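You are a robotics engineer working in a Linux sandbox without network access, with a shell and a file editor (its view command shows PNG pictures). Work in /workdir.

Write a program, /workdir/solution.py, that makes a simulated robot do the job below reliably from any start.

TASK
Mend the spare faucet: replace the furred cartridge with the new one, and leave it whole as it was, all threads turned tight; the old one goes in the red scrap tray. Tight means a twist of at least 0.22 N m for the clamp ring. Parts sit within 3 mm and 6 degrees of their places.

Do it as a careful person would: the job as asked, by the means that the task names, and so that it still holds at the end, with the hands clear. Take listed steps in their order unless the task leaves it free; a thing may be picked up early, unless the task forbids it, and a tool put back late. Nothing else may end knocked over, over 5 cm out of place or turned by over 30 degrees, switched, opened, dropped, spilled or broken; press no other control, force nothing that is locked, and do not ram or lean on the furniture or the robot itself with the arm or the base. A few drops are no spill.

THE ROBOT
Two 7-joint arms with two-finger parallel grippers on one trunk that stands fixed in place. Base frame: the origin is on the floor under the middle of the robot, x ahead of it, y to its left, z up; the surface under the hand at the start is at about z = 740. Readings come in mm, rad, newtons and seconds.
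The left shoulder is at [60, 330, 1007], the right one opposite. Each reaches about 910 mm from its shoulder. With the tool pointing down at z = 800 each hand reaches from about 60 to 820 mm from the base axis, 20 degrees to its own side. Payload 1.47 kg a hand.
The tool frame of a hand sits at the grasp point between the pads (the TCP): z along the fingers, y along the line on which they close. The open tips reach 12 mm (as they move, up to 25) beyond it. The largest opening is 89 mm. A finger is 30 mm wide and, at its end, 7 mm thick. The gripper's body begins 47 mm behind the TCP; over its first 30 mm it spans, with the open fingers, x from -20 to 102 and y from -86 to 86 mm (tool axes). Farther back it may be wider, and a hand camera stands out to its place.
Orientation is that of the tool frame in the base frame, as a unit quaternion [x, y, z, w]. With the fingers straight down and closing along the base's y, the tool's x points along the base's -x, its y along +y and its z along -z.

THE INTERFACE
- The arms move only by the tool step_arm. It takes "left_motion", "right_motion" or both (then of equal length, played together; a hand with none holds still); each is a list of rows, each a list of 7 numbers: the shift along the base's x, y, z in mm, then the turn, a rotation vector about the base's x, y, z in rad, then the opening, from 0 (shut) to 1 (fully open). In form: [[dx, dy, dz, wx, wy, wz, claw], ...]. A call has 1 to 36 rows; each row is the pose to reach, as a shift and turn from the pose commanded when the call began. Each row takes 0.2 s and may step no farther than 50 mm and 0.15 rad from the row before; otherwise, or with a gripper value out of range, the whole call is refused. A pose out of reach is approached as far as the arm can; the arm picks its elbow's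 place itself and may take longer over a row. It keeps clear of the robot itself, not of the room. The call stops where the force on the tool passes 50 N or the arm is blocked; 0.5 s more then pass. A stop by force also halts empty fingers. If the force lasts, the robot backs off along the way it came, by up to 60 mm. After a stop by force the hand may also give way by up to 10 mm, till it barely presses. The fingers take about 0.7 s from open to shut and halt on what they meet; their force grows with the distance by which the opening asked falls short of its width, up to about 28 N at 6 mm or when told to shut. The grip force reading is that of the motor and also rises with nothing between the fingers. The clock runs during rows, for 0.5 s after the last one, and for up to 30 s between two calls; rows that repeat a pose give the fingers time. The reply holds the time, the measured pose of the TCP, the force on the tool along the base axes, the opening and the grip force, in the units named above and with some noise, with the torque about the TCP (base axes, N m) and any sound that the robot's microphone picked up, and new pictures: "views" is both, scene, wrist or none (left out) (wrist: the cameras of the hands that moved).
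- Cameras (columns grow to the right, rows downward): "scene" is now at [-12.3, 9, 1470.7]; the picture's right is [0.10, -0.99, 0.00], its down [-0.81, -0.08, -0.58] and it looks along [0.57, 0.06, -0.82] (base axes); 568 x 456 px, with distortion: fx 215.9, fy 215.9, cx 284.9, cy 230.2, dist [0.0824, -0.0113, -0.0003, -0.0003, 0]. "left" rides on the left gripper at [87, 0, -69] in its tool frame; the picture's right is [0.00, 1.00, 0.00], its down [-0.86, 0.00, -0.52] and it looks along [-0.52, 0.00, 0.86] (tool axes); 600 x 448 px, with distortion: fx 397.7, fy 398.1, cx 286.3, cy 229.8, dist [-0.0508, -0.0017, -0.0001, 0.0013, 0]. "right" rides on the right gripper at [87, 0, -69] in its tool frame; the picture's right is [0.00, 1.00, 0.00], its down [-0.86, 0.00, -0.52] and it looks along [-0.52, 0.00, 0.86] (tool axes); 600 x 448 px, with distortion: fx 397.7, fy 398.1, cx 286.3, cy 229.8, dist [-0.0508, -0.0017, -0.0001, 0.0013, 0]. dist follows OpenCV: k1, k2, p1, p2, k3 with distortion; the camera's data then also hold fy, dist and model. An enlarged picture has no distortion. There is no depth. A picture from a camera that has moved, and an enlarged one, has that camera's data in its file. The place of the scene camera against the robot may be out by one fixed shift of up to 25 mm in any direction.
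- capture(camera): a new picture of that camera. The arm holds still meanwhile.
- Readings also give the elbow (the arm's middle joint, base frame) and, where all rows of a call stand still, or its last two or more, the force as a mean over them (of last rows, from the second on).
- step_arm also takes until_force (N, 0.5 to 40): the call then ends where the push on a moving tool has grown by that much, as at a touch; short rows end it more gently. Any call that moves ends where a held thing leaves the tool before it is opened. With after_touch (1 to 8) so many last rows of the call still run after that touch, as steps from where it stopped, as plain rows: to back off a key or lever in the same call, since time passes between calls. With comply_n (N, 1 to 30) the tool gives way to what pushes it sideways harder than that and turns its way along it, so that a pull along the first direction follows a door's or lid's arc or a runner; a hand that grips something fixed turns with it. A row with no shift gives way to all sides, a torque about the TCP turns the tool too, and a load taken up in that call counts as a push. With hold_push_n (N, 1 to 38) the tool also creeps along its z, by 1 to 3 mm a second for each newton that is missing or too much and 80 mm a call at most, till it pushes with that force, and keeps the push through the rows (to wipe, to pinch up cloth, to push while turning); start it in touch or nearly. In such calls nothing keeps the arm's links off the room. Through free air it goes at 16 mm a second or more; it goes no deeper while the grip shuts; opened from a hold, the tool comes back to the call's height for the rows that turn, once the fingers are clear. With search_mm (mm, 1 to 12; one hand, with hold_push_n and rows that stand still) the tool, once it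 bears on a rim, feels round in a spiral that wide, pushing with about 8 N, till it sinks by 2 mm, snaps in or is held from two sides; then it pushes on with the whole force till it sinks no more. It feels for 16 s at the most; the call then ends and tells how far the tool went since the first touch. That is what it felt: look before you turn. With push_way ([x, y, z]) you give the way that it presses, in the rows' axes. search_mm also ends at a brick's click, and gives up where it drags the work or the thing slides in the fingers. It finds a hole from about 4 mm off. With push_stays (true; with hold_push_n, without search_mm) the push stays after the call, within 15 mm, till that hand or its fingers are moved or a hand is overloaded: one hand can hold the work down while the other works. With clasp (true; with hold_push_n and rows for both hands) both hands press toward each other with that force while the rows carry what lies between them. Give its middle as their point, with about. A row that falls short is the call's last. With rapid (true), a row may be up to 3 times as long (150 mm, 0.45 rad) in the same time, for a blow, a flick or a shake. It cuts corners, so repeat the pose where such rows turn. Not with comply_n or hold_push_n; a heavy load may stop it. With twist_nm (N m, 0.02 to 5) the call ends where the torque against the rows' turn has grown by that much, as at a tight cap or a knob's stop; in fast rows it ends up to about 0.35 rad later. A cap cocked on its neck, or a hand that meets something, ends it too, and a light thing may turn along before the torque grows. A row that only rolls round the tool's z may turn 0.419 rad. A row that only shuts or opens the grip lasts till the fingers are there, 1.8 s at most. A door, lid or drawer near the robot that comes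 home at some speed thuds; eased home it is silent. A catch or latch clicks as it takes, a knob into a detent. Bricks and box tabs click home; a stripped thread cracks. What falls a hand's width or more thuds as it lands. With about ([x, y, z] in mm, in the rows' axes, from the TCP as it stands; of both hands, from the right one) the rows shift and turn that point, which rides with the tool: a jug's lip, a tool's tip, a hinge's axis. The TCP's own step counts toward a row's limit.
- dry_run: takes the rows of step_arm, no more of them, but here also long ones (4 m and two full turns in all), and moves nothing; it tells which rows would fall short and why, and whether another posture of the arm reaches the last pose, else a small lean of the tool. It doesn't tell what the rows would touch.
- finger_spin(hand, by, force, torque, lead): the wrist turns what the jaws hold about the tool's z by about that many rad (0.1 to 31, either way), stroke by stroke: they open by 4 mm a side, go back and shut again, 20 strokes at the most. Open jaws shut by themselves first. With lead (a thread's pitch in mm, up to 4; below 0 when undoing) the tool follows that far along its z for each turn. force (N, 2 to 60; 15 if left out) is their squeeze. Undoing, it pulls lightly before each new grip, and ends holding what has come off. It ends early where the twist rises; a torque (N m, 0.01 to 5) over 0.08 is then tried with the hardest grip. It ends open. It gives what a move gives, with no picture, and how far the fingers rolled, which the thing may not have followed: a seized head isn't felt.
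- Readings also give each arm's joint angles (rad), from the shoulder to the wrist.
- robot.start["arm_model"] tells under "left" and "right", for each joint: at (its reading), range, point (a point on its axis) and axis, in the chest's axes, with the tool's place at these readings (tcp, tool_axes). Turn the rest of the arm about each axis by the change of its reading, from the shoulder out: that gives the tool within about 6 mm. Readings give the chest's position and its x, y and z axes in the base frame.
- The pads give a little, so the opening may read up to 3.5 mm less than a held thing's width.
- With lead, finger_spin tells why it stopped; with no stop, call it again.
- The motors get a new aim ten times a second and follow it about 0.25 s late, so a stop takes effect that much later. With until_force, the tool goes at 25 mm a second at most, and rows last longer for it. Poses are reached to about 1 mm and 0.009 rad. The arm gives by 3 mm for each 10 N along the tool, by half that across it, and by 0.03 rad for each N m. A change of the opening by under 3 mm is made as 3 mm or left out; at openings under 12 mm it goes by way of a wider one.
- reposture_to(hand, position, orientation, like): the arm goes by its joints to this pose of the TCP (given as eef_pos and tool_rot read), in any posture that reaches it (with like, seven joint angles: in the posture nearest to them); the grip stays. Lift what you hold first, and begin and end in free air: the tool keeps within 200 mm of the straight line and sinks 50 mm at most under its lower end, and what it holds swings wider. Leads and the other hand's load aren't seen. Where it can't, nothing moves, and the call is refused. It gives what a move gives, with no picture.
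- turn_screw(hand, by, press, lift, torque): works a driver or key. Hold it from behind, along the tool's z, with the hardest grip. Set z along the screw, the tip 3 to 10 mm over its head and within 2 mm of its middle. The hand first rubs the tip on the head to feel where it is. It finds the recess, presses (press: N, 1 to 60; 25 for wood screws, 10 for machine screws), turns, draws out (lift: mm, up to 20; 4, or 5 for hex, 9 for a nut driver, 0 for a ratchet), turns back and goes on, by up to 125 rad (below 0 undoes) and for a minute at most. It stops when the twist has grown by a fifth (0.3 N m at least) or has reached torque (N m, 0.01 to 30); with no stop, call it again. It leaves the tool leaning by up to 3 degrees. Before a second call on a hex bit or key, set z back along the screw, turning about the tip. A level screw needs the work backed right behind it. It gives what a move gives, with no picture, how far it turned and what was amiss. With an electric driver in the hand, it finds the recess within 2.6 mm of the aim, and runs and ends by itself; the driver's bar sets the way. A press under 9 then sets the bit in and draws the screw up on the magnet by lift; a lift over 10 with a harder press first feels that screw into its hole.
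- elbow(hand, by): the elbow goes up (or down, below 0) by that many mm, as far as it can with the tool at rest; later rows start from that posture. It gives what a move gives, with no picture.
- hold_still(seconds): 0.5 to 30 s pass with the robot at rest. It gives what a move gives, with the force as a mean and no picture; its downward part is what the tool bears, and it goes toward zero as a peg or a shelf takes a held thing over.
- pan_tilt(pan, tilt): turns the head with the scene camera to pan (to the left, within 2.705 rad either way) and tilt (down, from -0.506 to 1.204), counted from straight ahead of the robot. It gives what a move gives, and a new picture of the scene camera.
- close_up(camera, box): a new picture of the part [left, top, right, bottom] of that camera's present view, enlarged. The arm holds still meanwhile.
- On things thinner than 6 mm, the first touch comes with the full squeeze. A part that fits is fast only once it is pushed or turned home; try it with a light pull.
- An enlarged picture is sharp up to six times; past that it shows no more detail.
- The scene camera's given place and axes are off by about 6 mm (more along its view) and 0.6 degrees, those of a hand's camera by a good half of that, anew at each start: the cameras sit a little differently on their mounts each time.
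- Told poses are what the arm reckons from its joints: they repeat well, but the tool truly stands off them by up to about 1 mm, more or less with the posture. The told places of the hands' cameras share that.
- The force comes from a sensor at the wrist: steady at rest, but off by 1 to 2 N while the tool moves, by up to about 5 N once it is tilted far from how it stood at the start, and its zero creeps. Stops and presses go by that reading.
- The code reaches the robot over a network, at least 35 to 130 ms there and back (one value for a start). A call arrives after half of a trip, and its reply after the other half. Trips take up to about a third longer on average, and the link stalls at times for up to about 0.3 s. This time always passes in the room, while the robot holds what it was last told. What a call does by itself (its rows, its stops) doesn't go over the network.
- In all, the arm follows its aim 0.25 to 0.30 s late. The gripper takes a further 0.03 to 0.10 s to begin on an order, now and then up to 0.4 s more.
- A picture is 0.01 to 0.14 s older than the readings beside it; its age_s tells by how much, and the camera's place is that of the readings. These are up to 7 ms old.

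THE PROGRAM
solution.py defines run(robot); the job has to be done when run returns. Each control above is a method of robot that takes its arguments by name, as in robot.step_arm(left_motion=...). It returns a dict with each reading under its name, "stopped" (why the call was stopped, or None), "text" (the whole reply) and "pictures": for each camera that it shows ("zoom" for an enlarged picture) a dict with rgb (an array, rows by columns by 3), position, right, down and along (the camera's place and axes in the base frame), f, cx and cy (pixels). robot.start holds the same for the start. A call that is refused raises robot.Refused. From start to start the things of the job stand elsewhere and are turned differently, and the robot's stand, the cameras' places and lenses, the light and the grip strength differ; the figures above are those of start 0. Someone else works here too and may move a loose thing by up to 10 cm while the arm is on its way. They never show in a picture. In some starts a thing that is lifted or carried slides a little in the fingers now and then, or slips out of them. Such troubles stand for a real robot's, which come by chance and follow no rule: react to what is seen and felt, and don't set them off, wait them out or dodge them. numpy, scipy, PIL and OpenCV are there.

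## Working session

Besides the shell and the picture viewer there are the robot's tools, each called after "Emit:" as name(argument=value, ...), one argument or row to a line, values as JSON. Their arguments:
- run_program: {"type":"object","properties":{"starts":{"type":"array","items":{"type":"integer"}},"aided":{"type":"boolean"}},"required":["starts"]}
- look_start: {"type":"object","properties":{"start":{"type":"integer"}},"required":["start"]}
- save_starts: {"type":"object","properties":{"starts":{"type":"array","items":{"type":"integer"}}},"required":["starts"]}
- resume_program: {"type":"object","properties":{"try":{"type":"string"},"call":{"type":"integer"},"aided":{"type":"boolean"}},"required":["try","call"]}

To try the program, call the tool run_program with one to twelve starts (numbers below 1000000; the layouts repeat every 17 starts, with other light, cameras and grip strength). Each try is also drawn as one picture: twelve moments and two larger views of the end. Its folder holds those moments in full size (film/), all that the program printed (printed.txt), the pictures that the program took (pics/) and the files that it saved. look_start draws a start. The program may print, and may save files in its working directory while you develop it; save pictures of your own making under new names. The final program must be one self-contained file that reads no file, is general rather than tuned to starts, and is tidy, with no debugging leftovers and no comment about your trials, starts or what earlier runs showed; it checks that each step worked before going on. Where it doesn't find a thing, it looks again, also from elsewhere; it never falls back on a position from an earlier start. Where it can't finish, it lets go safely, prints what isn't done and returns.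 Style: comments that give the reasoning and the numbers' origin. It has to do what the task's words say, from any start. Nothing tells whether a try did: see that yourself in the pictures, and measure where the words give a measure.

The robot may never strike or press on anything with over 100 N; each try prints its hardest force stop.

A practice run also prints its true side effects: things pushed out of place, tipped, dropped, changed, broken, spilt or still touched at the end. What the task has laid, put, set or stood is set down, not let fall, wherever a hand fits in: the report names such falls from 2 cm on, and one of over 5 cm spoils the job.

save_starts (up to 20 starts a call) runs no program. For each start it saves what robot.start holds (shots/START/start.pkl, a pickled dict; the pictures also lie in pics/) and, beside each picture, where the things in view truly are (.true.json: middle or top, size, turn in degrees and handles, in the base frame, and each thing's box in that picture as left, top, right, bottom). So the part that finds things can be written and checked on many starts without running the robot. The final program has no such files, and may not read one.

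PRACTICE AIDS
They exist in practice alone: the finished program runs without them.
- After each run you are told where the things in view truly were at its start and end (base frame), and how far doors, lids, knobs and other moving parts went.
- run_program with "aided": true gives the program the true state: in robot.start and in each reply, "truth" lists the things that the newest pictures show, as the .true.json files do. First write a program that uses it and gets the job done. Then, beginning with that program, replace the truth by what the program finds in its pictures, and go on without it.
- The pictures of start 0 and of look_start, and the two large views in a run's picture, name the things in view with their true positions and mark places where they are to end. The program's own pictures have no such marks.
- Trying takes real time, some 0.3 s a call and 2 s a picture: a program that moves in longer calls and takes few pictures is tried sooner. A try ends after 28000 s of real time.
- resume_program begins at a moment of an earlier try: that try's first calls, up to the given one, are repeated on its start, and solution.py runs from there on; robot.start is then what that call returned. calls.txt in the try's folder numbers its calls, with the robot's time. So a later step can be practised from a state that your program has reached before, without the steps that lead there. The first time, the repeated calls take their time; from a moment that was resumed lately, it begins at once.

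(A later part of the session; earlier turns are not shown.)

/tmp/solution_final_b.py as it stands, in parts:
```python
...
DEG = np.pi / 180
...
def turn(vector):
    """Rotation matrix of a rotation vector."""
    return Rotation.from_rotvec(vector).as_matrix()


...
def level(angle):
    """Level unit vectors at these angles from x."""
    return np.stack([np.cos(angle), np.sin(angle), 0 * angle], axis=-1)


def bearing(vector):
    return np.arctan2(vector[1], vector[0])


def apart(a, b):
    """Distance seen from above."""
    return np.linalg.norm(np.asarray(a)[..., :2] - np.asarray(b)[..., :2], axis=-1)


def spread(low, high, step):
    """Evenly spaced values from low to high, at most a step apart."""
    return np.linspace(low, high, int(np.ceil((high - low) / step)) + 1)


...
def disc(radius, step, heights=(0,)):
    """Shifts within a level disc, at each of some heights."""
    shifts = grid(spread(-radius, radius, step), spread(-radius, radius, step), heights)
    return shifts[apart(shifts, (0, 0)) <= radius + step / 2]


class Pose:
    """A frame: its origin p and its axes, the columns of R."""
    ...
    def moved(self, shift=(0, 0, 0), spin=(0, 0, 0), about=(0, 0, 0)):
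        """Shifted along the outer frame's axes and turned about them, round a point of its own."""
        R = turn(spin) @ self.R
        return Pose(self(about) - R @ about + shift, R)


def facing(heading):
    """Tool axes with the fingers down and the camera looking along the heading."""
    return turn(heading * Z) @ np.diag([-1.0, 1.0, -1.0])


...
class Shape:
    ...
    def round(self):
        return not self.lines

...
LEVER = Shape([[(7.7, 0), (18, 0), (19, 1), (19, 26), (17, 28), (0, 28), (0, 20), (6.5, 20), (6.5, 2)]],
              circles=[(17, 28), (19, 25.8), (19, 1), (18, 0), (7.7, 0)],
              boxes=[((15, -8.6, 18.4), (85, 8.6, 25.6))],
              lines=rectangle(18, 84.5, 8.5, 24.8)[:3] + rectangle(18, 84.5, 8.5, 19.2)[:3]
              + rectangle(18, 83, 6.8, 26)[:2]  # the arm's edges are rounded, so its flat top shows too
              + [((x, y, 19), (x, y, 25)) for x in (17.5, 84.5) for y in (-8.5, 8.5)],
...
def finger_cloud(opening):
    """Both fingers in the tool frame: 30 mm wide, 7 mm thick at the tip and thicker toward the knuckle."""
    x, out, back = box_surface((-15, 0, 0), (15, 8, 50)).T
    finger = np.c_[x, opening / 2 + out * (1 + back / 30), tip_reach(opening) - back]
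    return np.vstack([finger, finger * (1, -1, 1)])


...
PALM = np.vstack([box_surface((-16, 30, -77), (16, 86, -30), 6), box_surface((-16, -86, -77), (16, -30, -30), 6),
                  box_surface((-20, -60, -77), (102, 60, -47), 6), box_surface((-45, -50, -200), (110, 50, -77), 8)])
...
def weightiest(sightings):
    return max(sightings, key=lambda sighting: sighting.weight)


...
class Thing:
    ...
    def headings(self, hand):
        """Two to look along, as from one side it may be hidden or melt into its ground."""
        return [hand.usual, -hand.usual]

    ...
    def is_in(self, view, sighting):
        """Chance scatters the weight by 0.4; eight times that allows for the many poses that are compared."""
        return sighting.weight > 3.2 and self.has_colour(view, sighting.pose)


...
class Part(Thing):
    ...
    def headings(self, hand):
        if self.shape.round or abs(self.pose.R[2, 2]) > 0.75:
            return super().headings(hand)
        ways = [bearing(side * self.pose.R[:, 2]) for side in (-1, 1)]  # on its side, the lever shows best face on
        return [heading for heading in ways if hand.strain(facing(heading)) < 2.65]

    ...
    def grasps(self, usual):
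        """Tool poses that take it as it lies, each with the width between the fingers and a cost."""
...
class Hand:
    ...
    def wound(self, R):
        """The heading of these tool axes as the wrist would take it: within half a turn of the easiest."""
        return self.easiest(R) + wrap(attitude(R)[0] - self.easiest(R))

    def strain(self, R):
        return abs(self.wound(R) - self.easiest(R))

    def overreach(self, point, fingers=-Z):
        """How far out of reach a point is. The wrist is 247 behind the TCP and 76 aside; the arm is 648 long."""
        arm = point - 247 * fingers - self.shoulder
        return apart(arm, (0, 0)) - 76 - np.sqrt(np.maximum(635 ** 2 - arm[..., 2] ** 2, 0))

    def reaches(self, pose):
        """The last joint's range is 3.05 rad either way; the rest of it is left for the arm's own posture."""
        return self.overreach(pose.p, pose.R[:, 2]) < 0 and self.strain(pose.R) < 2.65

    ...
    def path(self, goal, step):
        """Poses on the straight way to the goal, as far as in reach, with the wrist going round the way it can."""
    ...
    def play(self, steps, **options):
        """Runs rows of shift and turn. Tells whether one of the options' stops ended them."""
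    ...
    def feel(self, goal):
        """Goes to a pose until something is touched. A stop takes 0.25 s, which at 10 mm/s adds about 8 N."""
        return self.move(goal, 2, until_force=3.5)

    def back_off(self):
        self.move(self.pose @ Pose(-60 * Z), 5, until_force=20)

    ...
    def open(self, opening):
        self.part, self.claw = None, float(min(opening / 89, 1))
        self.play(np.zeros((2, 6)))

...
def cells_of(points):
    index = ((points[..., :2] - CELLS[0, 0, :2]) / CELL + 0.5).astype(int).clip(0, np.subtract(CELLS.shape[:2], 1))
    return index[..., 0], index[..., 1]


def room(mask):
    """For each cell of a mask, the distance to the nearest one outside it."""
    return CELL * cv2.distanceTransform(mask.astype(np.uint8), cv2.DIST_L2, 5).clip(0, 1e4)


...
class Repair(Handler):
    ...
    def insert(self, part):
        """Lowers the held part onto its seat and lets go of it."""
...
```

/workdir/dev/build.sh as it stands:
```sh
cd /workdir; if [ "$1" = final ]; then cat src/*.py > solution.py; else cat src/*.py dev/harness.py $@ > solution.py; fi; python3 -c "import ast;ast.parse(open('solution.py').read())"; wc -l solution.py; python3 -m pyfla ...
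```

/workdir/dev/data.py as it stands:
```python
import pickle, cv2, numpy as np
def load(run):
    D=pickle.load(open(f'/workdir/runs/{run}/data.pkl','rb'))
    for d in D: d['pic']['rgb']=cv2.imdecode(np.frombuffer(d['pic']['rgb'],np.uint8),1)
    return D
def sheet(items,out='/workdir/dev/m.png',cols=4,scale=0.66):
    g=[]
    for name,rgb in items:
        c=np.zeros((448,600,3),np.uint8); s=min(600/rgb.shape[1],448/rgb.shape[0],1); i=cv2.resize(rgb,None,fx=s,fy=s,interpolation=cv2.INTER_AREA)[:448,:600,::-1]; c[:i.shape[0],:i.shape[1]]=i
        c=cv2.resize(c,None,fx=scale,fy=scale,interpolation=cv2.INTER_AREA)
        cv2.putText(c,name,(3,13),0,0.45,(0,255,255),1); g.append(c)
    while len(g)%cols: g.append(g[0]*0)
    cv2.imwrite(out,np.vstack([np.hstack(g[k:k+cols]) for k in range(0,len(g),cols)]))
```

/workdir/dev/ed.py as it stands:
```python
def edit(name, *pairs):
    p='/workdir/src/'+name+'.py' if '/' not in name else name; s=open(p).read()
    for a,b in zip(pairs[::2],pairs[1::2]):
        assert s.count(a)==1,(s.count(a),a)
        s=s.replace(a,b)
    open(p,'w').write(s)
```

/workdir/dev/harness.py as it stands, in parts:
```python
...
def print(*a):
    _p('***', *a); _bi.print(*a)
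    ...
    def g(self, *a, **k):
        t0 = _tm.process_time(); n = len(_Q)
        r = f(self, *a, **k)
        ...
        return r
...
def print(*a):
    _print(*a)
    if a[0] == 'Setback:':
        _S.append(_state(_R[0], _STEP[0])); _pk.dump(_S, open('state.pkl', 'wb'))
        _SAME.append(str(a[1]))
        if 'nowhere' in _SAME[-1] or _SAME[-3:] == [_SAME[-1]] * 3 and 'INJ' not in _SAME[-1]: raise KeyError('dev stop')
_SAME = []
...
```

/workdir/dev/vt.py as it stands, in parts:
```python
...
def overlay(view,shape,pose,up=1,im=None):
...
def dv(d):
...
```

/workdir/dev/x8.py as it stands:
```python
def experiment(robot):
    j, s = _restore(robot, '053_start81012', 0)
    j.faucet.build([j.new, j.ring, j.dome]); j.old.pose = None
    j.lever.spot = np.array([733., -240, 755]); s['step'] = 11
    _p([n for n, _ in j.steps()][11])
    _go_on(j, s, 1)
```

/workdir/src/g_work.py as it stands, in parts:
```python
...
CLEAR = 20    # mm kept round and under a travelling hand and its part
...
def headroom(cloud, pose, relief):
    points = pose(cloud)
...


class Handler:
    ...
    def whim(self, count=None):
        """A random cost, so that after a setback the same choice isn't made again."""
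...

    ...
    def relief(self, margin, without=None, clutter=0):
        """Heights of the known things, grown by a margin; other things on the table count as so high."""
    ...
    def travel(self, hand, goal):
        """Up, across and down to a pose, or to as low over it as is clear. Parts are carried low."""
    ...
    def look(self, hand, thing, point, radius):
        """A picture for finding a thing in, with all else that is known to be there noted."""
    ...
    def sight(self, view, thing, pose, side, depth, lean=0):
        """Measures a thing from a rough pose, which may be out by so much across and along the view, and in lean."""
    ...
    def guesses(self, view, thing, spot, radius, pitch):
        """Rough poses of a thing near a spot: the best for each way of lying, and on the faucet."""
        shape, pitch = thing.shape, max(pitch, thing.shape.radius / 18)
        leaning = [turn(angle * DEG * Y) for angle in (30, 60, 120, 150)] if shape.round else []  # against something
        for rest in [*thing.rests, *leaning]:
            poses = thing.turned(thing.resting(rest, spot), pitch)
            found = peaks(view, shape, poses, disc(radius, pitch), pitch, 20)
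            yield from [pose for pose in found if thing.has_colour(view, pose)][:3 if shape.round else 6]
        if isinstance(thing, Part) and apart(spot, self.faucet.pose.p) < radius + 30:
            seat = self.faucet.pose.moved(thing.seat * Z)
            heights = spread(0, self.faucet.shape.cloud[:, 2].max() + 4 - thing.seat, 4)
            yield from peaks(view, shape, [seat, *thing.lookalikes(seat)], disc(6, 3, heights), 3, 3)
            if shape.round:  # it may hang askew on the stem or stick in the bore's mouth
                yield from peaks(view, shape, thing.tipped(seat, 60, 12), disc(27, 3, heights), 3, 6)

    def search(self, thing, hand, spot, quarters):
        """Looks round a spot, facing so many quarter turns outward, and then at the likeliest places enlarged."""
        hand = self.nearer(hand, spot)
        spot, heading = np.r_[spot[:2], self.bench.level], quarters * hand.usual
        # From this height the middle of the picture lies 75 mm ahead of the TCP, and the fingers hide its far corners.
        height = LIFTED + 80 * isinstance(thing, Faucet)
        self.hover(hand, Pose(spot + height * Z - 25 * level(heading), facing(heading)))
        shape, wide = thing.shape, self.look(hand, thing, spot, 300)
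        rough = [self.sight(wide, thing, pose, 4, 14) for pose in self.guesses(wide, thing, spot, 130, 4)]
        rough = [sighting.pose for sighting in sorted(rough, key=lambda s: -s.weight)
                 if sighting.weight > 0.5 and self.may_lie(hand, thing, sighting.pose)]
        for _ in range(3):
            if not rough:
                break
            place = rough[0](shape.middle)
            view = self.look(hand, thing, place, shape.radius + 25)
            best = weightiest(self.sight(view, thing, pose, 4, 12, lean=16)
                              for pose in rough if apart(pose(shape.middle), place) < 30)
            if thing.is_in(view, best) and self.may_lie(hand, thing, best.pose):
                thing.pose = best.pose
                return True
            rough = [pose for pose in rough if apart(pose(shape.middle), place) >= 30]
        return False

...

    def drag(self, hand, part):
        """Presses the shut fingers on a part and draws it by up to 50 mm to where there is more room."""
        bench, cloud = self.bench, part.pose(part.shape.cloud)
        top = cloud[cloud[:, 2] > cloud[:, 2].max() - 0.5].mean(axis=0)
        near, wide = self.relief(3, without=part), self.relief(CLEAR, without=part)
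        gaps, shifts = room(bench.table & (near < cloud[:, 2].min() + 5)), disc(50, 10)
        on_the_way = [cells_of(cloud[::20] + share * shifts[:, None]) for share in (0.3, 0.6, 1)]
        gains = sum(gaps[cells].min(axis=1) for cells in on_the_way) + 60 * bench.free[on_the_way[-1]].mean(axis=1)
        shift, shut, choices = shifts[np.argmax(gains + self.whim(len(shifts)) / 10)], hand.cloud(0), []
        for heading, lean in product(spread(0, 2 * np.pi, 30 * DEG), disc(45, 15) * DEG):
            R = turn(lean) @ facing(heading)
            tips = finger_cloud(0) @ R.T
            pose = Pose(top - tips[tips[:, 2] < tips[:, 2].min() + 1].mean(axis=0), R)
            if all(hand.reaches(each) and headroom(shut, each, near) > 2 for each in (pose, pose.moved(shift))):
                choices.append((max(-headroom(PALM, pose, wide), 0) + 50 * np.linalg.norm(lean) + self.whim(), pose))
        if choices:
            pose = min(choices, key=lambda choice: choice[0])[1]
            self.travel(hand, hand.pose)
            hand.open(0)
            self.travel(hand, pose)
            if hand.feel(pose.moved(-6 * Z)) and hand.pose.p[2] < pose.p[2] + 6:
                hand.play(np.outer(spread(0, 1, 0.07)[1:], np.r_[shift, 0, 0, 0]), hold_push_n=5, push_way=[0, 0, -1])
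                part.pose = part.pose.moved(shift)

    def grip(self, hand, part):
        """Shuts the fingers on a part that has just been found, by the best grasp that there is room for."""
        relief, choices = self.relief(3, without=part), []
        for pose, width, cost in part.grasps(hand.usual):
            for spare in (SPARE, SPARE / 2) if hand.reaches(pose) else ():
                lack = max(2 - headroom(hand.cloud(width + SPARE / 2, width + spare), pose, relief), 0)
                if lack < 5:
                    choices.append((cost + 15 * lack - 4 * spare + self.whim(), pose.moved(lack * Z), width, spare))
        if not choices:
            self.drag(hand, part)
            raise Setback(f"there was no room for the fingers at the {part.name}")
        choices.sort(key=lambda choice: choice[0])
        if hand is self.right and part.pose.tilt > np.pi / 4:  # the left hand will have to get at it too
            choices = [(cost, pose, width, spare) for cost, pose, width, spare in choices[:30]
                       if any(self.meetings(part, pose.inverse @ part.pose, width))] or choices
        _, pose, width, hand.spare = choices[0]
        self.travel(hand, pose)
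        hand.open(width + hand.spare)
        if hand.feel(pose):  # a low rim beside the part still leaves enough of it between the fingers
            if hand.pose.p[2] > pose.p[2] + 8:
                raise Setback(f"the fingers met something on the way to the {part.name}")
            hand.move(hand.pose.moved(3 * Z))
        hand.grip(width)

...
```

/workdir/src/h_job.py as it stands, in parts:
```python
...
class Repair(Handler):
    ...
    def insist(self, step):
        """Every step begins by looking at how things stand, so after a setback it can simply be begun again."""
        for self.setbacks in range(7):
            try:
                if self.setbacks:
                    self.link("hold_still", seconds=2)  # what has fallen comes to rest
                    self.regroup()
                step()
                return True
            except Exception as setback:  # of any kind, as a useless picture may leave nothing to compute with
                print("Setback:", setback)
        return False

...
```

View /workdir/runs/055_start81012/film.png

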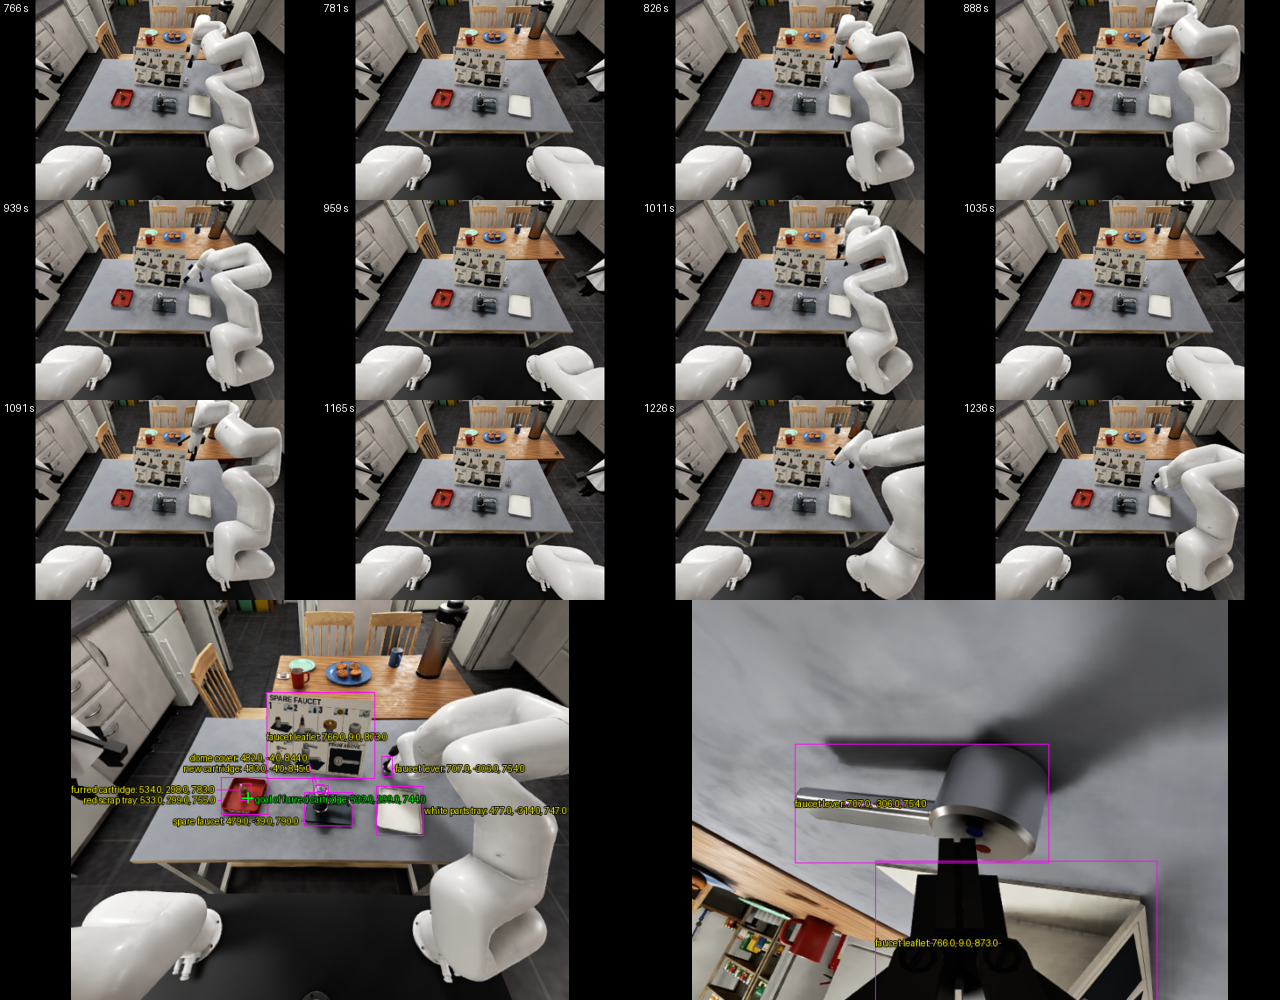

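```bash
cat /tmp/t54_0.txt /tmp/t54_1.txt
```

```text
033_start2 908 lever tilt 89 off 4 old -- new (2.5, 2) 9s
037_start1 186 dome  tilt 180 off 1 old OK new (12.6, 1) 4s
037_start5 562 dome  tilt 0 off 0 old OK new (9.0, 1) 6s
```

```bash
sleep 420; cat /tmp/t54_0.txt /tmp/t54_1.txt; pgrep -f t54 | wc -l
```

```text
033_start2 908 lever tilt 89 off 4 old -- new (2.5, 2) 9s
033_start2 908 lever tilt 89 off 197 old -- new (-0.5, 192) 10s
033_start2 908 lever tilt 89 off 79 old -- new (-0.1, 76) 9s
033_start2 923 lever tilt 89 off 2 old OK new (3.1, 7) 9s
033_start2 1039 lever tilt 89 off 5 old -- new (3.0, 21) 9s
033_start2 1039 lever tilt 89 off 124 old -- new (1.4, 123) 10s
033_start2 1054 lever tilt 89 off 1 old OK new (4.1, 1) 9s
033_start2 1093 lever tilt 89 off 262 old -- new (-0.5, 272) 10s
033_start2 1110 lever tilt 89 off 15 old OK new (3.4, 5) 9s
033_start2 1230 lever tilt 89 off 4 old -- new (3.0, 3) 9s
033_start2 1245 lever tilt 89 off 2 old OK new (6.8, 2) 9s
033_start2 1343 lever tilt 89 off 9 old OK new (4.2, 6) 9s
033_start2 1393 lever tilt 89 off 9 old -- new (2.9, 22) 10s
033_start2 1393 lever tilt 89 off 107 old -- new (2.7, 100) 10s
033_start2 1409 lever tilt 89 off 7 old OK new (5.4, 1) 9s
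033_start2 1458 lever tilt 89 off 6 old -- new (4.4, 6) 9s
033_start2 1458 lever tilt 89 off 123 old -- new (-0.4, 122) 10s
033_start2 1458 lever tilt 89 off 99 old -- new (1.2, 76) 10s
033_start2 1471 lever tilt 89 off 2 old OK new (4.7, 1) 10s
033_start2 1496 lever tilt 89 off 6 old OK new (5.5, 1) 10s
033_start2 1562 lever tilt 89 off 5 old OK new (2.7, 2) 10s
033_start2 1581 lever tilt 89 off 17 old OK new (3.1, 9) 9s
033_start2 1620 lever tilt 89 off 468 old -- new (0.3, 480) 10s
033_start2 1634 lever tilt 89 off 5 old OK new (4.6, 2) 9s
033_start2 1660 lever tilt 89 off 3 old OK new (5.2, 1) 9s
036_start2 908 lever tilt 89 off 10 old -- new (1.0, 12) 8s
036_start2 993 lever tilt 89 off 1 old OK new (6.9, 1) 9s
036_start2 1170 lever tilt 89 off 95 old -- new (1.1, 74) 9s
036_start2 1197 lever tilt 89 off 7 old -- new (4.3, 1) 9s
036_start2 1197 lever tilt 89 off 72 old -- new (0.3, 70) 9s
036_start2 1218 lever tilt 89 off 77 old -- new (2.8, 65) 9s
036_start2 1242 lever tilt 89 off 84 old -- new (-0.5, 85) 9s
036_start2 1267 lever tilt 89 off 6 old OK new (5.6, 3) 9s
037_start8 151 lever tilt 0 off 66 old OK new (7.2, 67) 9s
037_start8 210 lever tilt 89 off 23 old -- new (4.0, 1) 9s
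037_start8 210 lever tilt 89 off 165 old -- new (2.1, 199) 9s
037_start8 228 lever tilt 89 off 11 old OK new (7.2, 2) 9s
038_start109 162 lever tilt 0 off 3 old OK new (9.6, 1) 9s
039_start115 680 dome  tilt 0 off 0 old OK new (7.5, 1) 3s
039_start115 759 dome  tilt 0 off 1 old OK new (5.5, 1) 3s
039_start125 552 dome  tilt 0 off 1 old OK new (8.8, 1) 3s
040_start141 544 dome  tilt 0 off 2 old OK new (7.6, 2) 3s
045_start147 603 lever tilt 0 off 1 old OK new (11.3, 1) 9s
055_start81012 794 lever tilt 89 off 12 old -- new (4.2, 1) 9s
055_start81012 794 lever tilt 89 off 89 old -- new (2.0, 95) 9s
055_start81012 816 lever tilt 89 off 24 old -- new (7.1, 1) 9s
055_start81012 816 lever tilt 89 off 16 old -- new (4.2, 1) 9s
055_start81012 843 lever tilt 89 off 333 old -- new (0.1, 354) 9s
055_start81012 858 lever tilt 89 off 320 old -- new (1.5, 325) 11s
055_start81012 858 lever tilt 89 off 344 old -- new (0.2, 352) 10s
055_start81012 877 lever tilt 89 off 76 old -- new (2.3, 93) 9s
037_start1 186 dome  tilt 180 off 1 old OK new (12.6, 1) 4s
037_start5 562 dome  tilt 0 off 0 old OK new (9.0, 1) 6s
038_start102 585 lever tilt 0 off 1 old OK new (10.6, 1) 10s
039_start114 566 dome  tilt 0 off 1 old OK new (8.2, 1) 4s
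040_start132 630 lever tilt 0 off 1 old OK new (10.8, 1) 10s
040_start132 744 lever tilt 0 off 177 old -- new (0.8, 180) 9s
040_start132 785 lever tilt 0 off 1 old OK new (8.8, 1) 9s
049_start51004 198 dome  tilt 0 off 1 old OK new (8.4, 1) 3s
049_start51004 758 lever tilt 180 off 2 old OK new (7.5, 1) 9s
1
```

```bash
cd /workdir; pkill -f t54; python3 - <<'E'
import sys,re; sys.path.insert(0,'dev')
from ed import edit
s=open('src/g_work.py').read()
old=s[s.index('    def drag(self, hand, part):'):s.index('    def grip(self, hand, part):')]
new='''    def roomier(self, part, relief):
        """A shift of up to 50 mm that takes a part away from what is round it, and onto the free top if it can."""
        bench, cloud, axis = self.bench, part.pose(part.shape.cloud[::20]), part.pose.R[:, 2]
        # On its round side it would roll away from under the fingers, unless it is drawn along its axis.
        shifts = disc(50, 10) if abs(axis[2]) > 0.5 else np.outer(spread(-50, 50, 10), level(bearing(axis)))
        gaps = room(bench.table & (relief < cloud[:, 2].min() + 5))
        on_the_way = [cells_of(cloud + share * shifts[:, None]) for share in (0.3, 0.6, 1)]
        gains = sum(gaps[cells].min(axis=1) for cells in on_the_way) + 60 * bench.free[on_the_way[-1]].mean(axis=1)
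        return shifts[np.argmax(gains + self.whim(len(shifts)) / 10)]

    def drag(self, hand, part):
        """Presses the shut fingers on a part's top, leaning away from what stands near, and draws it into the open."""
        near, wide = self.relief(3, without=part), self.relief(CLEAR, without=part)
        cloud, shift, shut, choices = part.pose(part.shape.cloud), self.roomier(part, near), hand.cloud(0), []
        top = cloud[cloud[:, 2] > cloud[:, 2].max() - 0.5].mean(axis=0)
        for heading, lean in product(spread(0, 2 * np.pi, 30 * DEG), disc(45, 15) * DEG):
            R = turn(lean) @ facing(heading)
            tips = finger_cloud(0) @ R.T
            pose = Pose(top - tips[tips[:, 2] < tips[:, 2].min() + 1].mean(axis=0), R)
            if all(hand.reaches(each) and headroom(shut, each, near) > 2 for each in (pose, pose.moved(shift))):
                cramped = max(-headroom(PALM, pose, wide), 0)
                choices.append((cramped + 50 * np.linalg.norm(lean) + self.whim() / 4, pose))
        if choices:
            pose = min(choices, key=lambda choice: choice[0])[1]
            self.travel(hand, hand.pose)
            hand.open(0)
            self.travel(hand, pose)
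            if hand.feel(pose.moved(-6 * Z)) and hand.pose.p[2] < pose.p[2] + 6:
                # A light push is enough, as the pads hold better on the part than the part does on the table.
                hand.play(np.outer(spread(0, 1, 0.07)[1:], np.r_[shift, 0, 0, 0]), hold_push_n=5, push_way=[0, 0, -1])
                part.pose = part.pose.moved(shift)
            hand.back_off()

'''
edit('g_work', old, new,
'''        shape, pitch = thing.shape, max(pitch, thing.shape.radius / 18)
''','''        shape, pitch, spot = thing.shape, max(pitch, thing.shape.radius / 18), np.r_[spot[:2], self.bench.level]
''',
'''        for _ in range(3):
            if not rough:
                break
            place = rough[0](shape.middle)
            view = self.look(hand, thing, place, shape.radius + 25)
            best = weightiest(self.sight(view, thing, pose, 4, 12, lean=16)
                              for pose in rough if apart(pose(shape.middle), place) < 30)
''','''        for rank in range(3):
            if not rough:
                break
            place = rough[0](shape.middle)
            view = self.look(hand, thing, place, shape.radius + 25)
            seen = [self.sight(view, thing, pose, 4, 12, lean=16)
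                    for pose in rough if apart(pose(shape.middle), place) < 30]
            if rank == 0 and not thing.is_in(view, weightiest(seen)):  # the place may be right and the pose wrong
                seen += [self.sight(view, thing, pose, 4, 12) for pose in self.guesses(view, thing, place, 30, 3)]
            best = weightiest(seen)
''')
edit('h_job','for self.setbacks in range(7):','for self.setbacks in range(8):')
s=open('dev/harness.py').read()
s=s.replace("_SAME[-3:] == [_SAME[-1]] * 3 and 'INJ' not in _SAME[-1]","_SAME[-3:] == [_SAME[-1]] * 3 and 'INJ' not in _SAME[-1] and 'room' not in _SAME[-1]")
open('dev/harness.py','w').write(s)
E
bash dev/build.sh dev/x8.py; awk 'length>120' src/*.py
```

```text
1720 solution.py
```

Emit:
resume_program(
  try="052_start81012",
  call=364,
  aided=true,
)

```text
start 81012: the program ran to its end; ended at 1392 s after 180 calls; force stops 0; side effects: none; picture: runs/056_start81012/film.png
truly, at the start (base frame, mm): spare faucet middle [479.0, -39.0, 790.0], turned -95.0 degrees; new cartridge middle [475.0, -272.0, 783.0], turned -101.0 degrees; dome cover middle [482.0, -4.0, 844.0], turned -95.0 degrees; faucet lever middle [479.0, -37.0, 878.0], turned -95.0 degrees; scrap tray top [533.0, 299.0, 744.0], turned -95.0 degrees; white parts tray middle [477.0, -314.0, 747.0], turned -101.0 degrees
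truly, at the end (base frame, mm): spare faucet middle [479.0, -39.0, 790.0], turned -95.0 degrees; new cartridge middle [483.0, -4.0, 845.0], turned -101.0 degrees; dome cover middle [482.0, -4.0, 844.0], turned -96.0 degrees; faucet lever middle [736.0, -249.0, 755.0], turned -27.0 degrees; furred cartridge middle [534.0, 298.0, 783.0], turned -96.0 degrees; scrap tray top [533.0, 299.0, 744.0], turned -95.0 degrees; white parts tray middle [477.0, -314.0, 747.0], turned -101.0 degrees; faucet leaflet middle [766.0, 9.0, 873.0], turned -98.0 degrees; red scrap tray middle [533.0, 299.0, 755.0], turned -95.0 degrees
Setback: there was no room for the fingers at the lever
Setback: there was no room for the fingers at the lever
Setback: the lever is nowhere to be seen
EXC re' in _SAME[-1] or _SAME[-3:] == [_SAME[-1]] * 3 and 'INJ' not in _SAME[-1] and 'room' not in _SAME[-1]: raise KeyError('dev stop')
                                                                                                                       ^^^^^^^^^^^^^^^^^^^^^^^^^^
KeyError: 'dev stop'
```

```bash
cd /workdir; grep -v '^ ' runs/056_start81012/log.txt | cut -c1-220 | head -50
```

```text
[769] fit the lever
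[789] confirm faucet True [482.3  -3.7 739.6] err [ 0.1  0.5 -0.5] tilt 0.0/0 yaw -0.3 q [0.4 0.2 0.3] 0.64/776 cpu 0.5
[794] search lever at [ 733. -240.] 1 False  0.24/301!c0.00 0.24/301!c0.00 0.21/285!c0.00 cpu 22.7
[824] search lever at [ 733. -240.] -1 True err [-1.3 -0.5 -0.5] tilt 90.0/89 yaw -0.2 0.23/382!c0.00 0.56/389 cpu 21.0
[862] confirm lever True [ 696.7 -241.1  758.5] err [-0.7  0.1 -0.5] tilt 90.0/89 yaw -0.2 q [ 0.3  0.8 -0.3] 0.39/174!c0.00 0.61/395 cpu 1.4
[891] drag right lever hand [ 653.2 -288.4  834.8] hd -300 z [ 0.5  0.2 -0.8] F [0.3, -0.3, -0.6] part [ 678.5 -287.7  758.5] cpu 0.3
[891] *** Setback: there was no room for the fingers at the lever
[926] confirm lever False   q [ 0.6  1.  -0.9] 0.14/292!c0.00 0.14/318!c0.00 cpu 1.4
[936] confirm faucet True [482.5  -4.2 739.6] err [ 0.3 -0.  -0.4] tilt 0.0/0 yaw -0.2 q [ 1.1  0.3 -0.5] 0.59/778 cpu 0.5
[941] search lever at [ 714.1 -286.5] 1 True err [-9.5 -0.2  0.5] tilt 98.6/89 yaw -3.1 0.38/320 0.38/320 cpu 13.9
[966] confirm lever True [ 697.7 -243.7  758.5] err [-0.7 -0.5 -0.5] tilt 90.0/89 yaw 0.2 q [ 0.6  1.  -1. ] 0.35/200!c0.00 0.62/401 0.57/410 cpu 2.0
[994] drag right lever hand [ 671.5 -289.4  846.3] hd -300 z [ 0.3  0.3 -0.9] F [0.3, -0.6, -1.0] part [ 678.3 -289.8  758.5] cpu 0.2
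[994] *** Setback: there was no room for the fingers at the lever
[1032] confirm lever False   q [ 0.4  0.9 -0.6] 0.10/284!c0.00 0.13/318!c0.00 cpu 1.5
[1041] confirm faucet True [482.4  -3.9 739.6] err [ 0.1  0.3 -0.5] tilt 0.0/0 yaw -0.3 q [ 0.7  0.2 -0.1] 0.62/787 cpu 0.5
[1048] search lever at [ 713.9 -289.6] 1 False  0.21/340!c0.00 0.28/387!c0.00 0.24/383!c0.00 0.17/382!c0.00 cpu 23.1
[1078] search lever at [ 713.9 -289.6] -1 True err [-1.2 -1.3 -0.5] tilt 90.0/89 yaw -0.3 0.22/372!c0.00 0.53/385 cpu 23.7
[1108] confirm lever False   q [ 0.3  0.8 -0.3] 0.31/226!c0.00 cpu 0.6
[1121] search lever at [602.6 -23. ] 1 False  cpu 13.1
[1137] search lever at [602.6 -23. ] 2 False  0.37/176!c0.06 0.40/197!c0.06 0.22/309!c0.03 cpu 25.5
[1168] search lever at [ 714.7 -247.9] 1 True err [-9.5  2.1 16.5] tilt 101.7/89 yaw -2.6 0.38/319 0.38/319 cpu 13.4
[1185] confirm lever False   q [ 0.2  0.8 -0.2] 0.30/230!c0.00 cpu 0.7
[1188] search lever at [ 714.7 -247.9] 2 True err [-0.5 -1.6 -0.5] tilt 90.0/89 yaw -0.7 0.46/364 0.46/364 cpu 14.3
[1205] confirm lever False   q [ 0.2  0.8 -0.2] 0.49/180 0.32/305!c0.00 cpu 1.4
[1210] search lever at [ 474.7 -281.5] 1 False  cpu 11.6
[1224] search lever at [ 474.7 -281.5] 2 False  cpu 11.0
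[1238] search lever at [ 600. -200.] 1 True err [-169.9  -54.     3.2] tilt 90.0/89 yaw -73.3 0.28/290!c0.00 0.40/292 cpu 20.2
[1271] confirm lever False   q [-0.1  0.3  0.2] 0.22/362!c0.00 0.10/317!c0.00 cpu 1.5
[1277] search lever at [ 750. -200.] 1 False  0.30/280!c0.00 0.30/280!c0.00 0.27/140!c0.00 0.11/299!c0.00 cpu 25.1
[1305] search lever at [ 600. -350.] 1 False  cpu 12.2
[1320] search lever at [ 750. -350.] 1 True err [-6.6  1.  17.4] tilt 180.0/89 yaw 17.2 0.24/147!c0.00 0.57/230 cpu 23.3
[1356] confirm lever False   q [ 0.3  0.8 -0.4] 0.23/274!c0.00 0.20/367!c0.00 cpu 3.1
[1366] search lever at [600. -50.] 1 False  0.35/330!c0.15 0.35/330!c0.15 0.29/387!c0.00 cpu 24.3
[1392] search lever at [ 450. -200.] 1 False  cpu 11.5
[1392] *** Setback: the lever is nowhere to be seen
[1392] EXC Traceback (most recent call last):
<run_path>.Setback: the lever is nowhere to be seen

During handling of the above exception, another exception occurred:

Traceback (most recent call last):
KeyError: 'dev stop'

[1392] END cpu 341.779625755
```

View /workdir/runs/056_start81012/film.png

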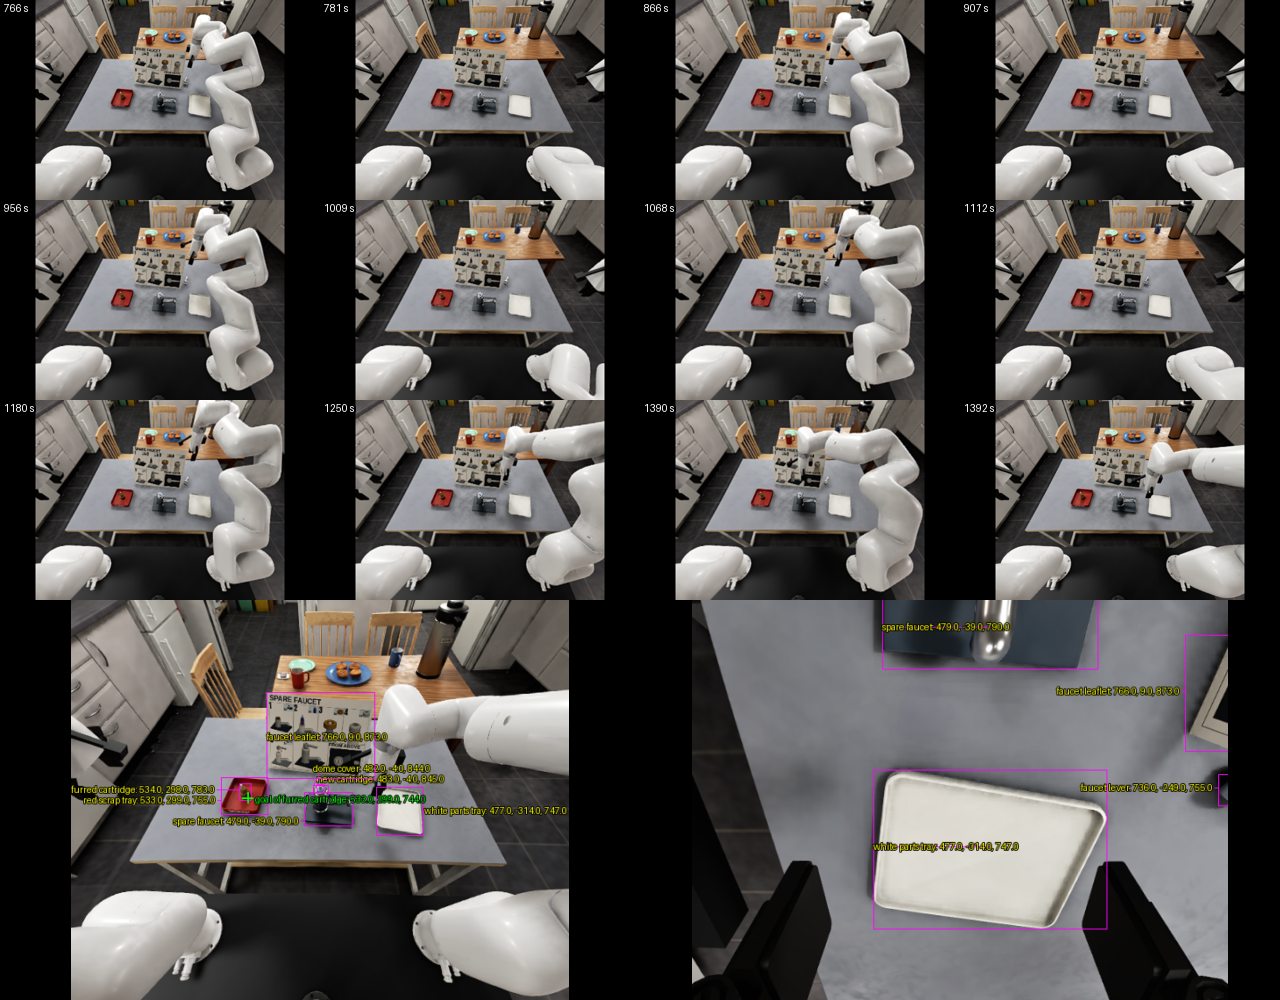

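```bash
cd /workdir; awk '$0 ~ /hold_push/' runs/056_start81012/calls.txt | cut -c1-600 | tail -3; grep -n "88[0-9]\.\|89[01]\." runs/056_start81012/calls.txt | cut -c1-200 | head; cat dev/t53.py; cat dev/vt.py | head -60
```

```text
397:397 884.2 s step_arm
398:398 887.7 s step_arm
399:399 890.9 s step_arm
exec(open('/workdir/dev/vt.py').read())
D=pickle.load(open('/workdir/runs/055_start81012/data.pkl','rb'))
j=Repair(_Rb); j.bench.level=739.6; j.faucet.pose=Pose((482.2,-3.5,739.6),turn(-95*DEG*Z)); j.leaflet.pose=Pose((672,24,739.6),turn(-7.5*DEG*Z)); j.right.doubt=0
true=[d for d in D if d['tag']=='confirm' and d['name']=='lever' and 900<d['t']<920][-1]['prior']; true=Pose(*true); g=[]
for d in D:
    if d['tag']=='search' and d['t']<1100 and abs(d['pic']['f']-398)<30 and d['point'][0]>700:
        if isinstance(d['pic']['rgb'],bytes): d['pic']['rgb']=cv2.imdecode(np.frombuffer(d['pic']['rgb'],np.uint8),1)
        v=dv(d); G=list(j.guesses(v,j.lever,d['point']))
        e=[np.linalg.norm(p(LEVER.cloud[::50])-true(LEVER.cloud[::50]),axis=1).mean() for p in G]
        S=[j.sight(v,j.lever,p,4,14) for p in G]; k=int(np.argmin(e)); st=j.sight(v,j.lever,true,4,14)
        print(round(d['t']),'nearest guess',k,round(e[k]),'w',round(S[k].weight,1),'true w',round(st.weight,1),'may',j.may_lie(j.right,j.lever,st.pose),'best',sorted([(round(float(s.weight),1),round(x)) for s,x in zip(S,e)])[::-1][:4], 'scan true',scan(v,LEVER,true,disc(3,1),4).max().round(1),'guess',np.round([scan(v,LEVER,p,np.zeros((1,3)),4)[0] for p in G[12:24]],1))
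        g.append(overlay(v,LEVER,st.pose)[...,::-1])
while len(g)%3: g.append(g[0]*0)
cv2.imwrite('dev/m.png',np.vstack([np.hstack(g[k:k+3]) for k in range(0,len(g),3)]))
import sys; sys.path.insert(0,'/workdir/dev')
from data import *
import glob
for f in sorted(glob.glob('/workdir/src/*.py')): exec(compile(open(f).read(),f,'exec'))
np.set_printoptions(precision=2,suppress=True,linewidth=170)
def overlay(view,shape,pose,up=1,im=None):
    if im is None:
        im=cv2.resize(view.rgb,None,fx=up,fy=up,interpolation=cv2.INTER_CUBIC).copy()
        im=(255*(im/255.)**0.75).astype(np.uint8)
    pts,px,n=view.trace(shape,pose,2.0); k=view.shows(pose(pts)); pts,px,n=pts[k],px[k],n[k]
    if len(pts):
        off,w=view.match(px,n,max(0.5*view.scale(pose.p),1.5))
        for q,o,ww in zip(px,off,w):
            good=ww>0.4 and abs(o)<max(0.35*view.scale(pose.p),0.8)
            cv2.circle(im,tuple(np.round(((q+0.5)*up-0.5)*8).astype(int)),10,(0,255,0) if good else (255,0,0),-1,cv2.LINE_AA,3)
    return im
def tpose(t,k=0):
    a=t['yaw']*DEG; c=np.array(t['centre'],float)
    return Pose([*(c[:2]-k*level(a)[:2]),t['foot_top_z'][0]],turn(a*Z))
def mkview(d,corr=Pose()):
    v=View(d['pic'],corr); v.hide(Pose(d['p'],d['R'])(finger_cloud(round(d['w'])))); return v
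RUNS=['017_start1','017_start13','017_start15']+[f'018_start{k}' for k in (0,2,5,6,8,9,10,13)]+['020_start10']
def dv(d):
    v=View(d['pic'],Pose(*d['corr'])); v.depth=d['depth'].astype(np.float32); return v
class _Rb: start=pickle.load(open('/workdir/shots/3/start.pkl','rb'))
PARTS={p.name:p for p in Repair(_Rb).things if isinstance(p,Part)}
def faucet_of(d):
    f=Faucet('faucet',BODY); f.build([PARTS[n] for n in d['parts']]); f.pose=d['faucet'] and Pose(*d['faucet']); return f

_J=Repair(_Rb); _J.bench.level=740.3
def sight(*a,**k): return _J.sight(*a,**k)
```

```bash
cd /workdir; cat > dev/t55.py <<'E'
exec(open('/workdir/dev/vt.py').read())
D=pickle.load(open('/workdir/runs/056_start81012/data.pkl','rb')); g=[]
for d in D:
    if d['tag']=='confirm' and d['name']=='lever' and (d['t']<870 or 1100<d['t']<1210):
        d['pic']['rgb']=cv2.imdecode(np.frombuffer(d['pic']['rgb'],np.uint8),1)
        v=dv(d); print(round(d['t']),d['tool'][0],d['point'],round(d['pic']['f']))
        g.append(overlay(v,LEVER,Pose(*d['prior']))[...,::-1])
while len(g)%3: g.append(g[0]*0)
cv2.imwrite('dev/m.png',np.vstack([np.hstack(g[k:k+3]) for k in range(0,len(g),3)]))
E
python3 dev/t55.py
```

```text
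852 [ 726.5 -241.5  978.5] [ 731.74 -240.55  754.53] 985
862 [ 731.3 -240.6  946.1] [ 731.74 -240.55  754.53] 896
1108 [ 727.5 -252.3  977.5] [ 734.76 -250.28  754.53] 980
1185 [ 727.  -246.8  978.7] [ 726.53 -246.9   771.51] 939
1205 [ 728.6 -251.9  977. ] [ 735.5  -250.56  754.53] 973
1205 [ 728.6 -251.9  977. ] [ 668.62 -223.25  754.53] 975
```

View /workdir/dev/m.png

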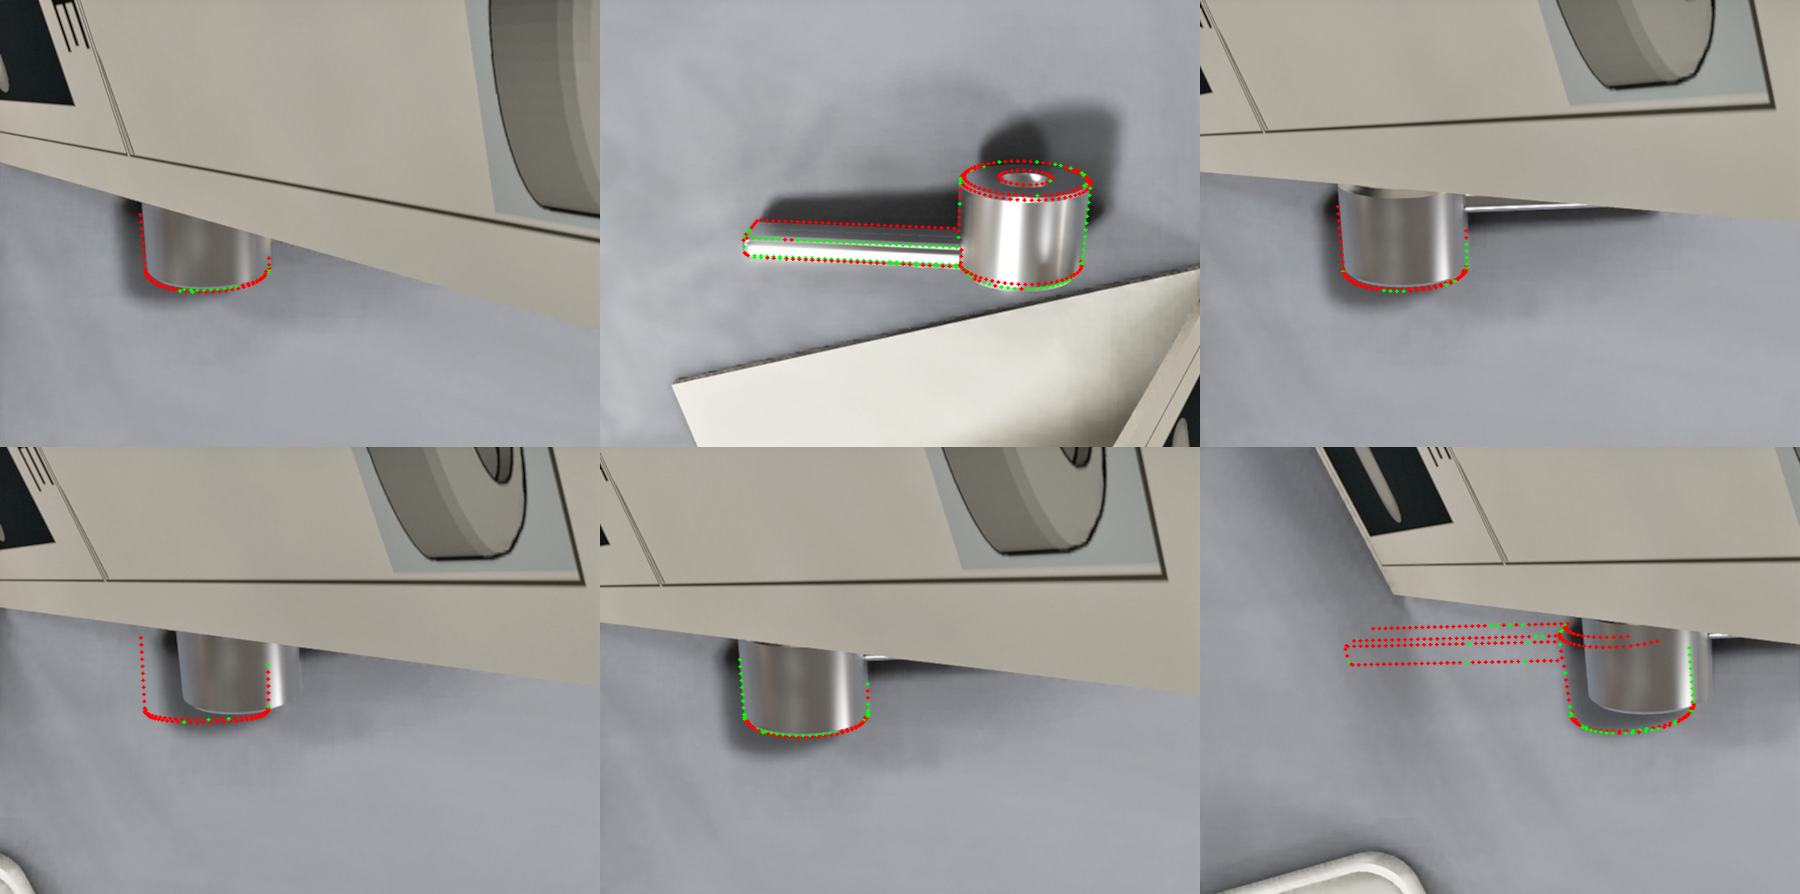

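```bash
cd /workdir; python3 - <<'E'
import sys,re; sys.path.insert(0,'dev')
from ed import edit
edit('e_hand','''        ways = [bearing(side * self.pose.R[:, 2]) for side in (-1, 1)]  # on its side, the lever shows best face on
        return [heading for heading in ways if hand.strain(facing(heading)) < 2.65]
''','''        # On its side, the lever shows best face on, or as nearly so as the wrist can turn.
        ways, easiest = [facing(bearing(side * self.pose.R[:, 2])) for side in (-1, 1)], hand.easiest(facing(0))
        return [np.clip(hand.wound(R), easiest - 2.6, easiest + 2.6) for R in ways]
''')
edit('h_job','handles=[(56, 0, 22), (0, 0, 14), (38, 0, 22), (76, 0, 22)])','handles=[(56, 0, 22), (0, 0, 14), (0, 0, 2), (38, 0, 22), (76, 0, 22)])')
E
cat > dev/t56.py <<'E'
exec(open('/workdir/dev/vt.py').read())
D=pickle.load(open('/workdir/runs/056_start81012/data.pkl','rb'))
j=Repair(_Rb); j.bench.level=739.6; j.faucet.pose=Pose((482.2,-3.5,739.6),turn(-95*DEG*Z)); j.right.doubt=0
S=pickle.load(open('/workdir/runs/056_start81012/state.pkl','rb'))[0]
j.leaflet.pose=Pose(*S['things']['leaflet'][0]); j.bench.free,j.bench.table=S['free'],S['table']; print(j.leaflet.pose.p,j.leaflet.pose.yaw/DEG)
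d=[d for d in D if d['tag']=='confirm' and d['name']=='lever' and 855<d['t']<870][-1]; part=j.lever; part.pose=Pose(*d['prior']); hand=j.right
relief=j.relief(3,without=part)
for pose,width,cost in part.grasps(hand.usual):
    h=headroom(hand.cloud(width+11,width+11),pose,relief)
    if h>-40 or width<45 and abs(pose.R[0,1])>0.7: print(pose.p,pose.R[:,2],pose.R[:,1],round(width),round(cost),hand.reaches(pose),round(hand.overreach(pose.p,pose.R[:,2])),round(hand.strain(pose.R),2),round(h))
print(part.headings(hand))
E
python3 dev/t56.py
```

```text
[686.    16.   739.55] -7.499999999999999
[ 691.66 -253.34  775.18] [ 0.21  0.55 -0.81] [-0.93  0.36  0.  ] 38 512 True -128 2.21 8
[ 694.12 -246.97  774.48] [ 0.11  0.29 -0.95] [-0.93  0.36  0.  ] 38 443 True -104 2.4 8
[ 696.86 -239.91  771.05] [ 0.  0. -1.] [-0.93  0.36  0.  ] 38 374 True -68 2.58 -38
[ 699.59 -232.85  774.48] [-0.11 -0.29 -0.95] [-0.93  0.36  0.  ] 38 443 True -23 2.58 -127
[ 702.06 -226.48  775.18] [-0.21 -0.55 -0.81] [-0.93  0.36  0.  ] 38 512 False 24 2.58 -190
[ 702.06 -226.48  775.18] [-0.21 -0.55 -0.81] [ 0.93 -0.36  0.  ] 38 512 False 24 0.56 -251
[ 699.59 -232.85  774.48] [-0.11 -0.29 -0.95] [ 0.93 -0.36  0.  ] 38 443 True -23 0.56 -213
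[ 696.86 -239.91  771.05] [ 0.  0. -1.] [ 0.93 -0.36  0.  ] 38 374 True -68 0.56 -176
[ 694.12 -246.97  774.48] [ 0.11  0.29 -0.95] [ 0.93 -0.36  0.  ] 38 443 True -104 0.75 -130
[ 691.66 -253.34  775.18] [ 0.21  0.55 -0.81] [ 0.93 -0.36  0.  ] 38 512 True -128 0.93 8
[ 788.07 -253.79  769.51] [-0.55  0.21 -0.81] [-0.36 -0.93  0.  ] 7 338 False 154 0.87 1
[np.float64(-1.9403591451408202), np.float64(-5.081951798730612)]
```

```bash
cd /workdir; bash dev/build.sh dev/x8.py; awk 'length>120' src/*.py
```

```text
1721 solution.py
```

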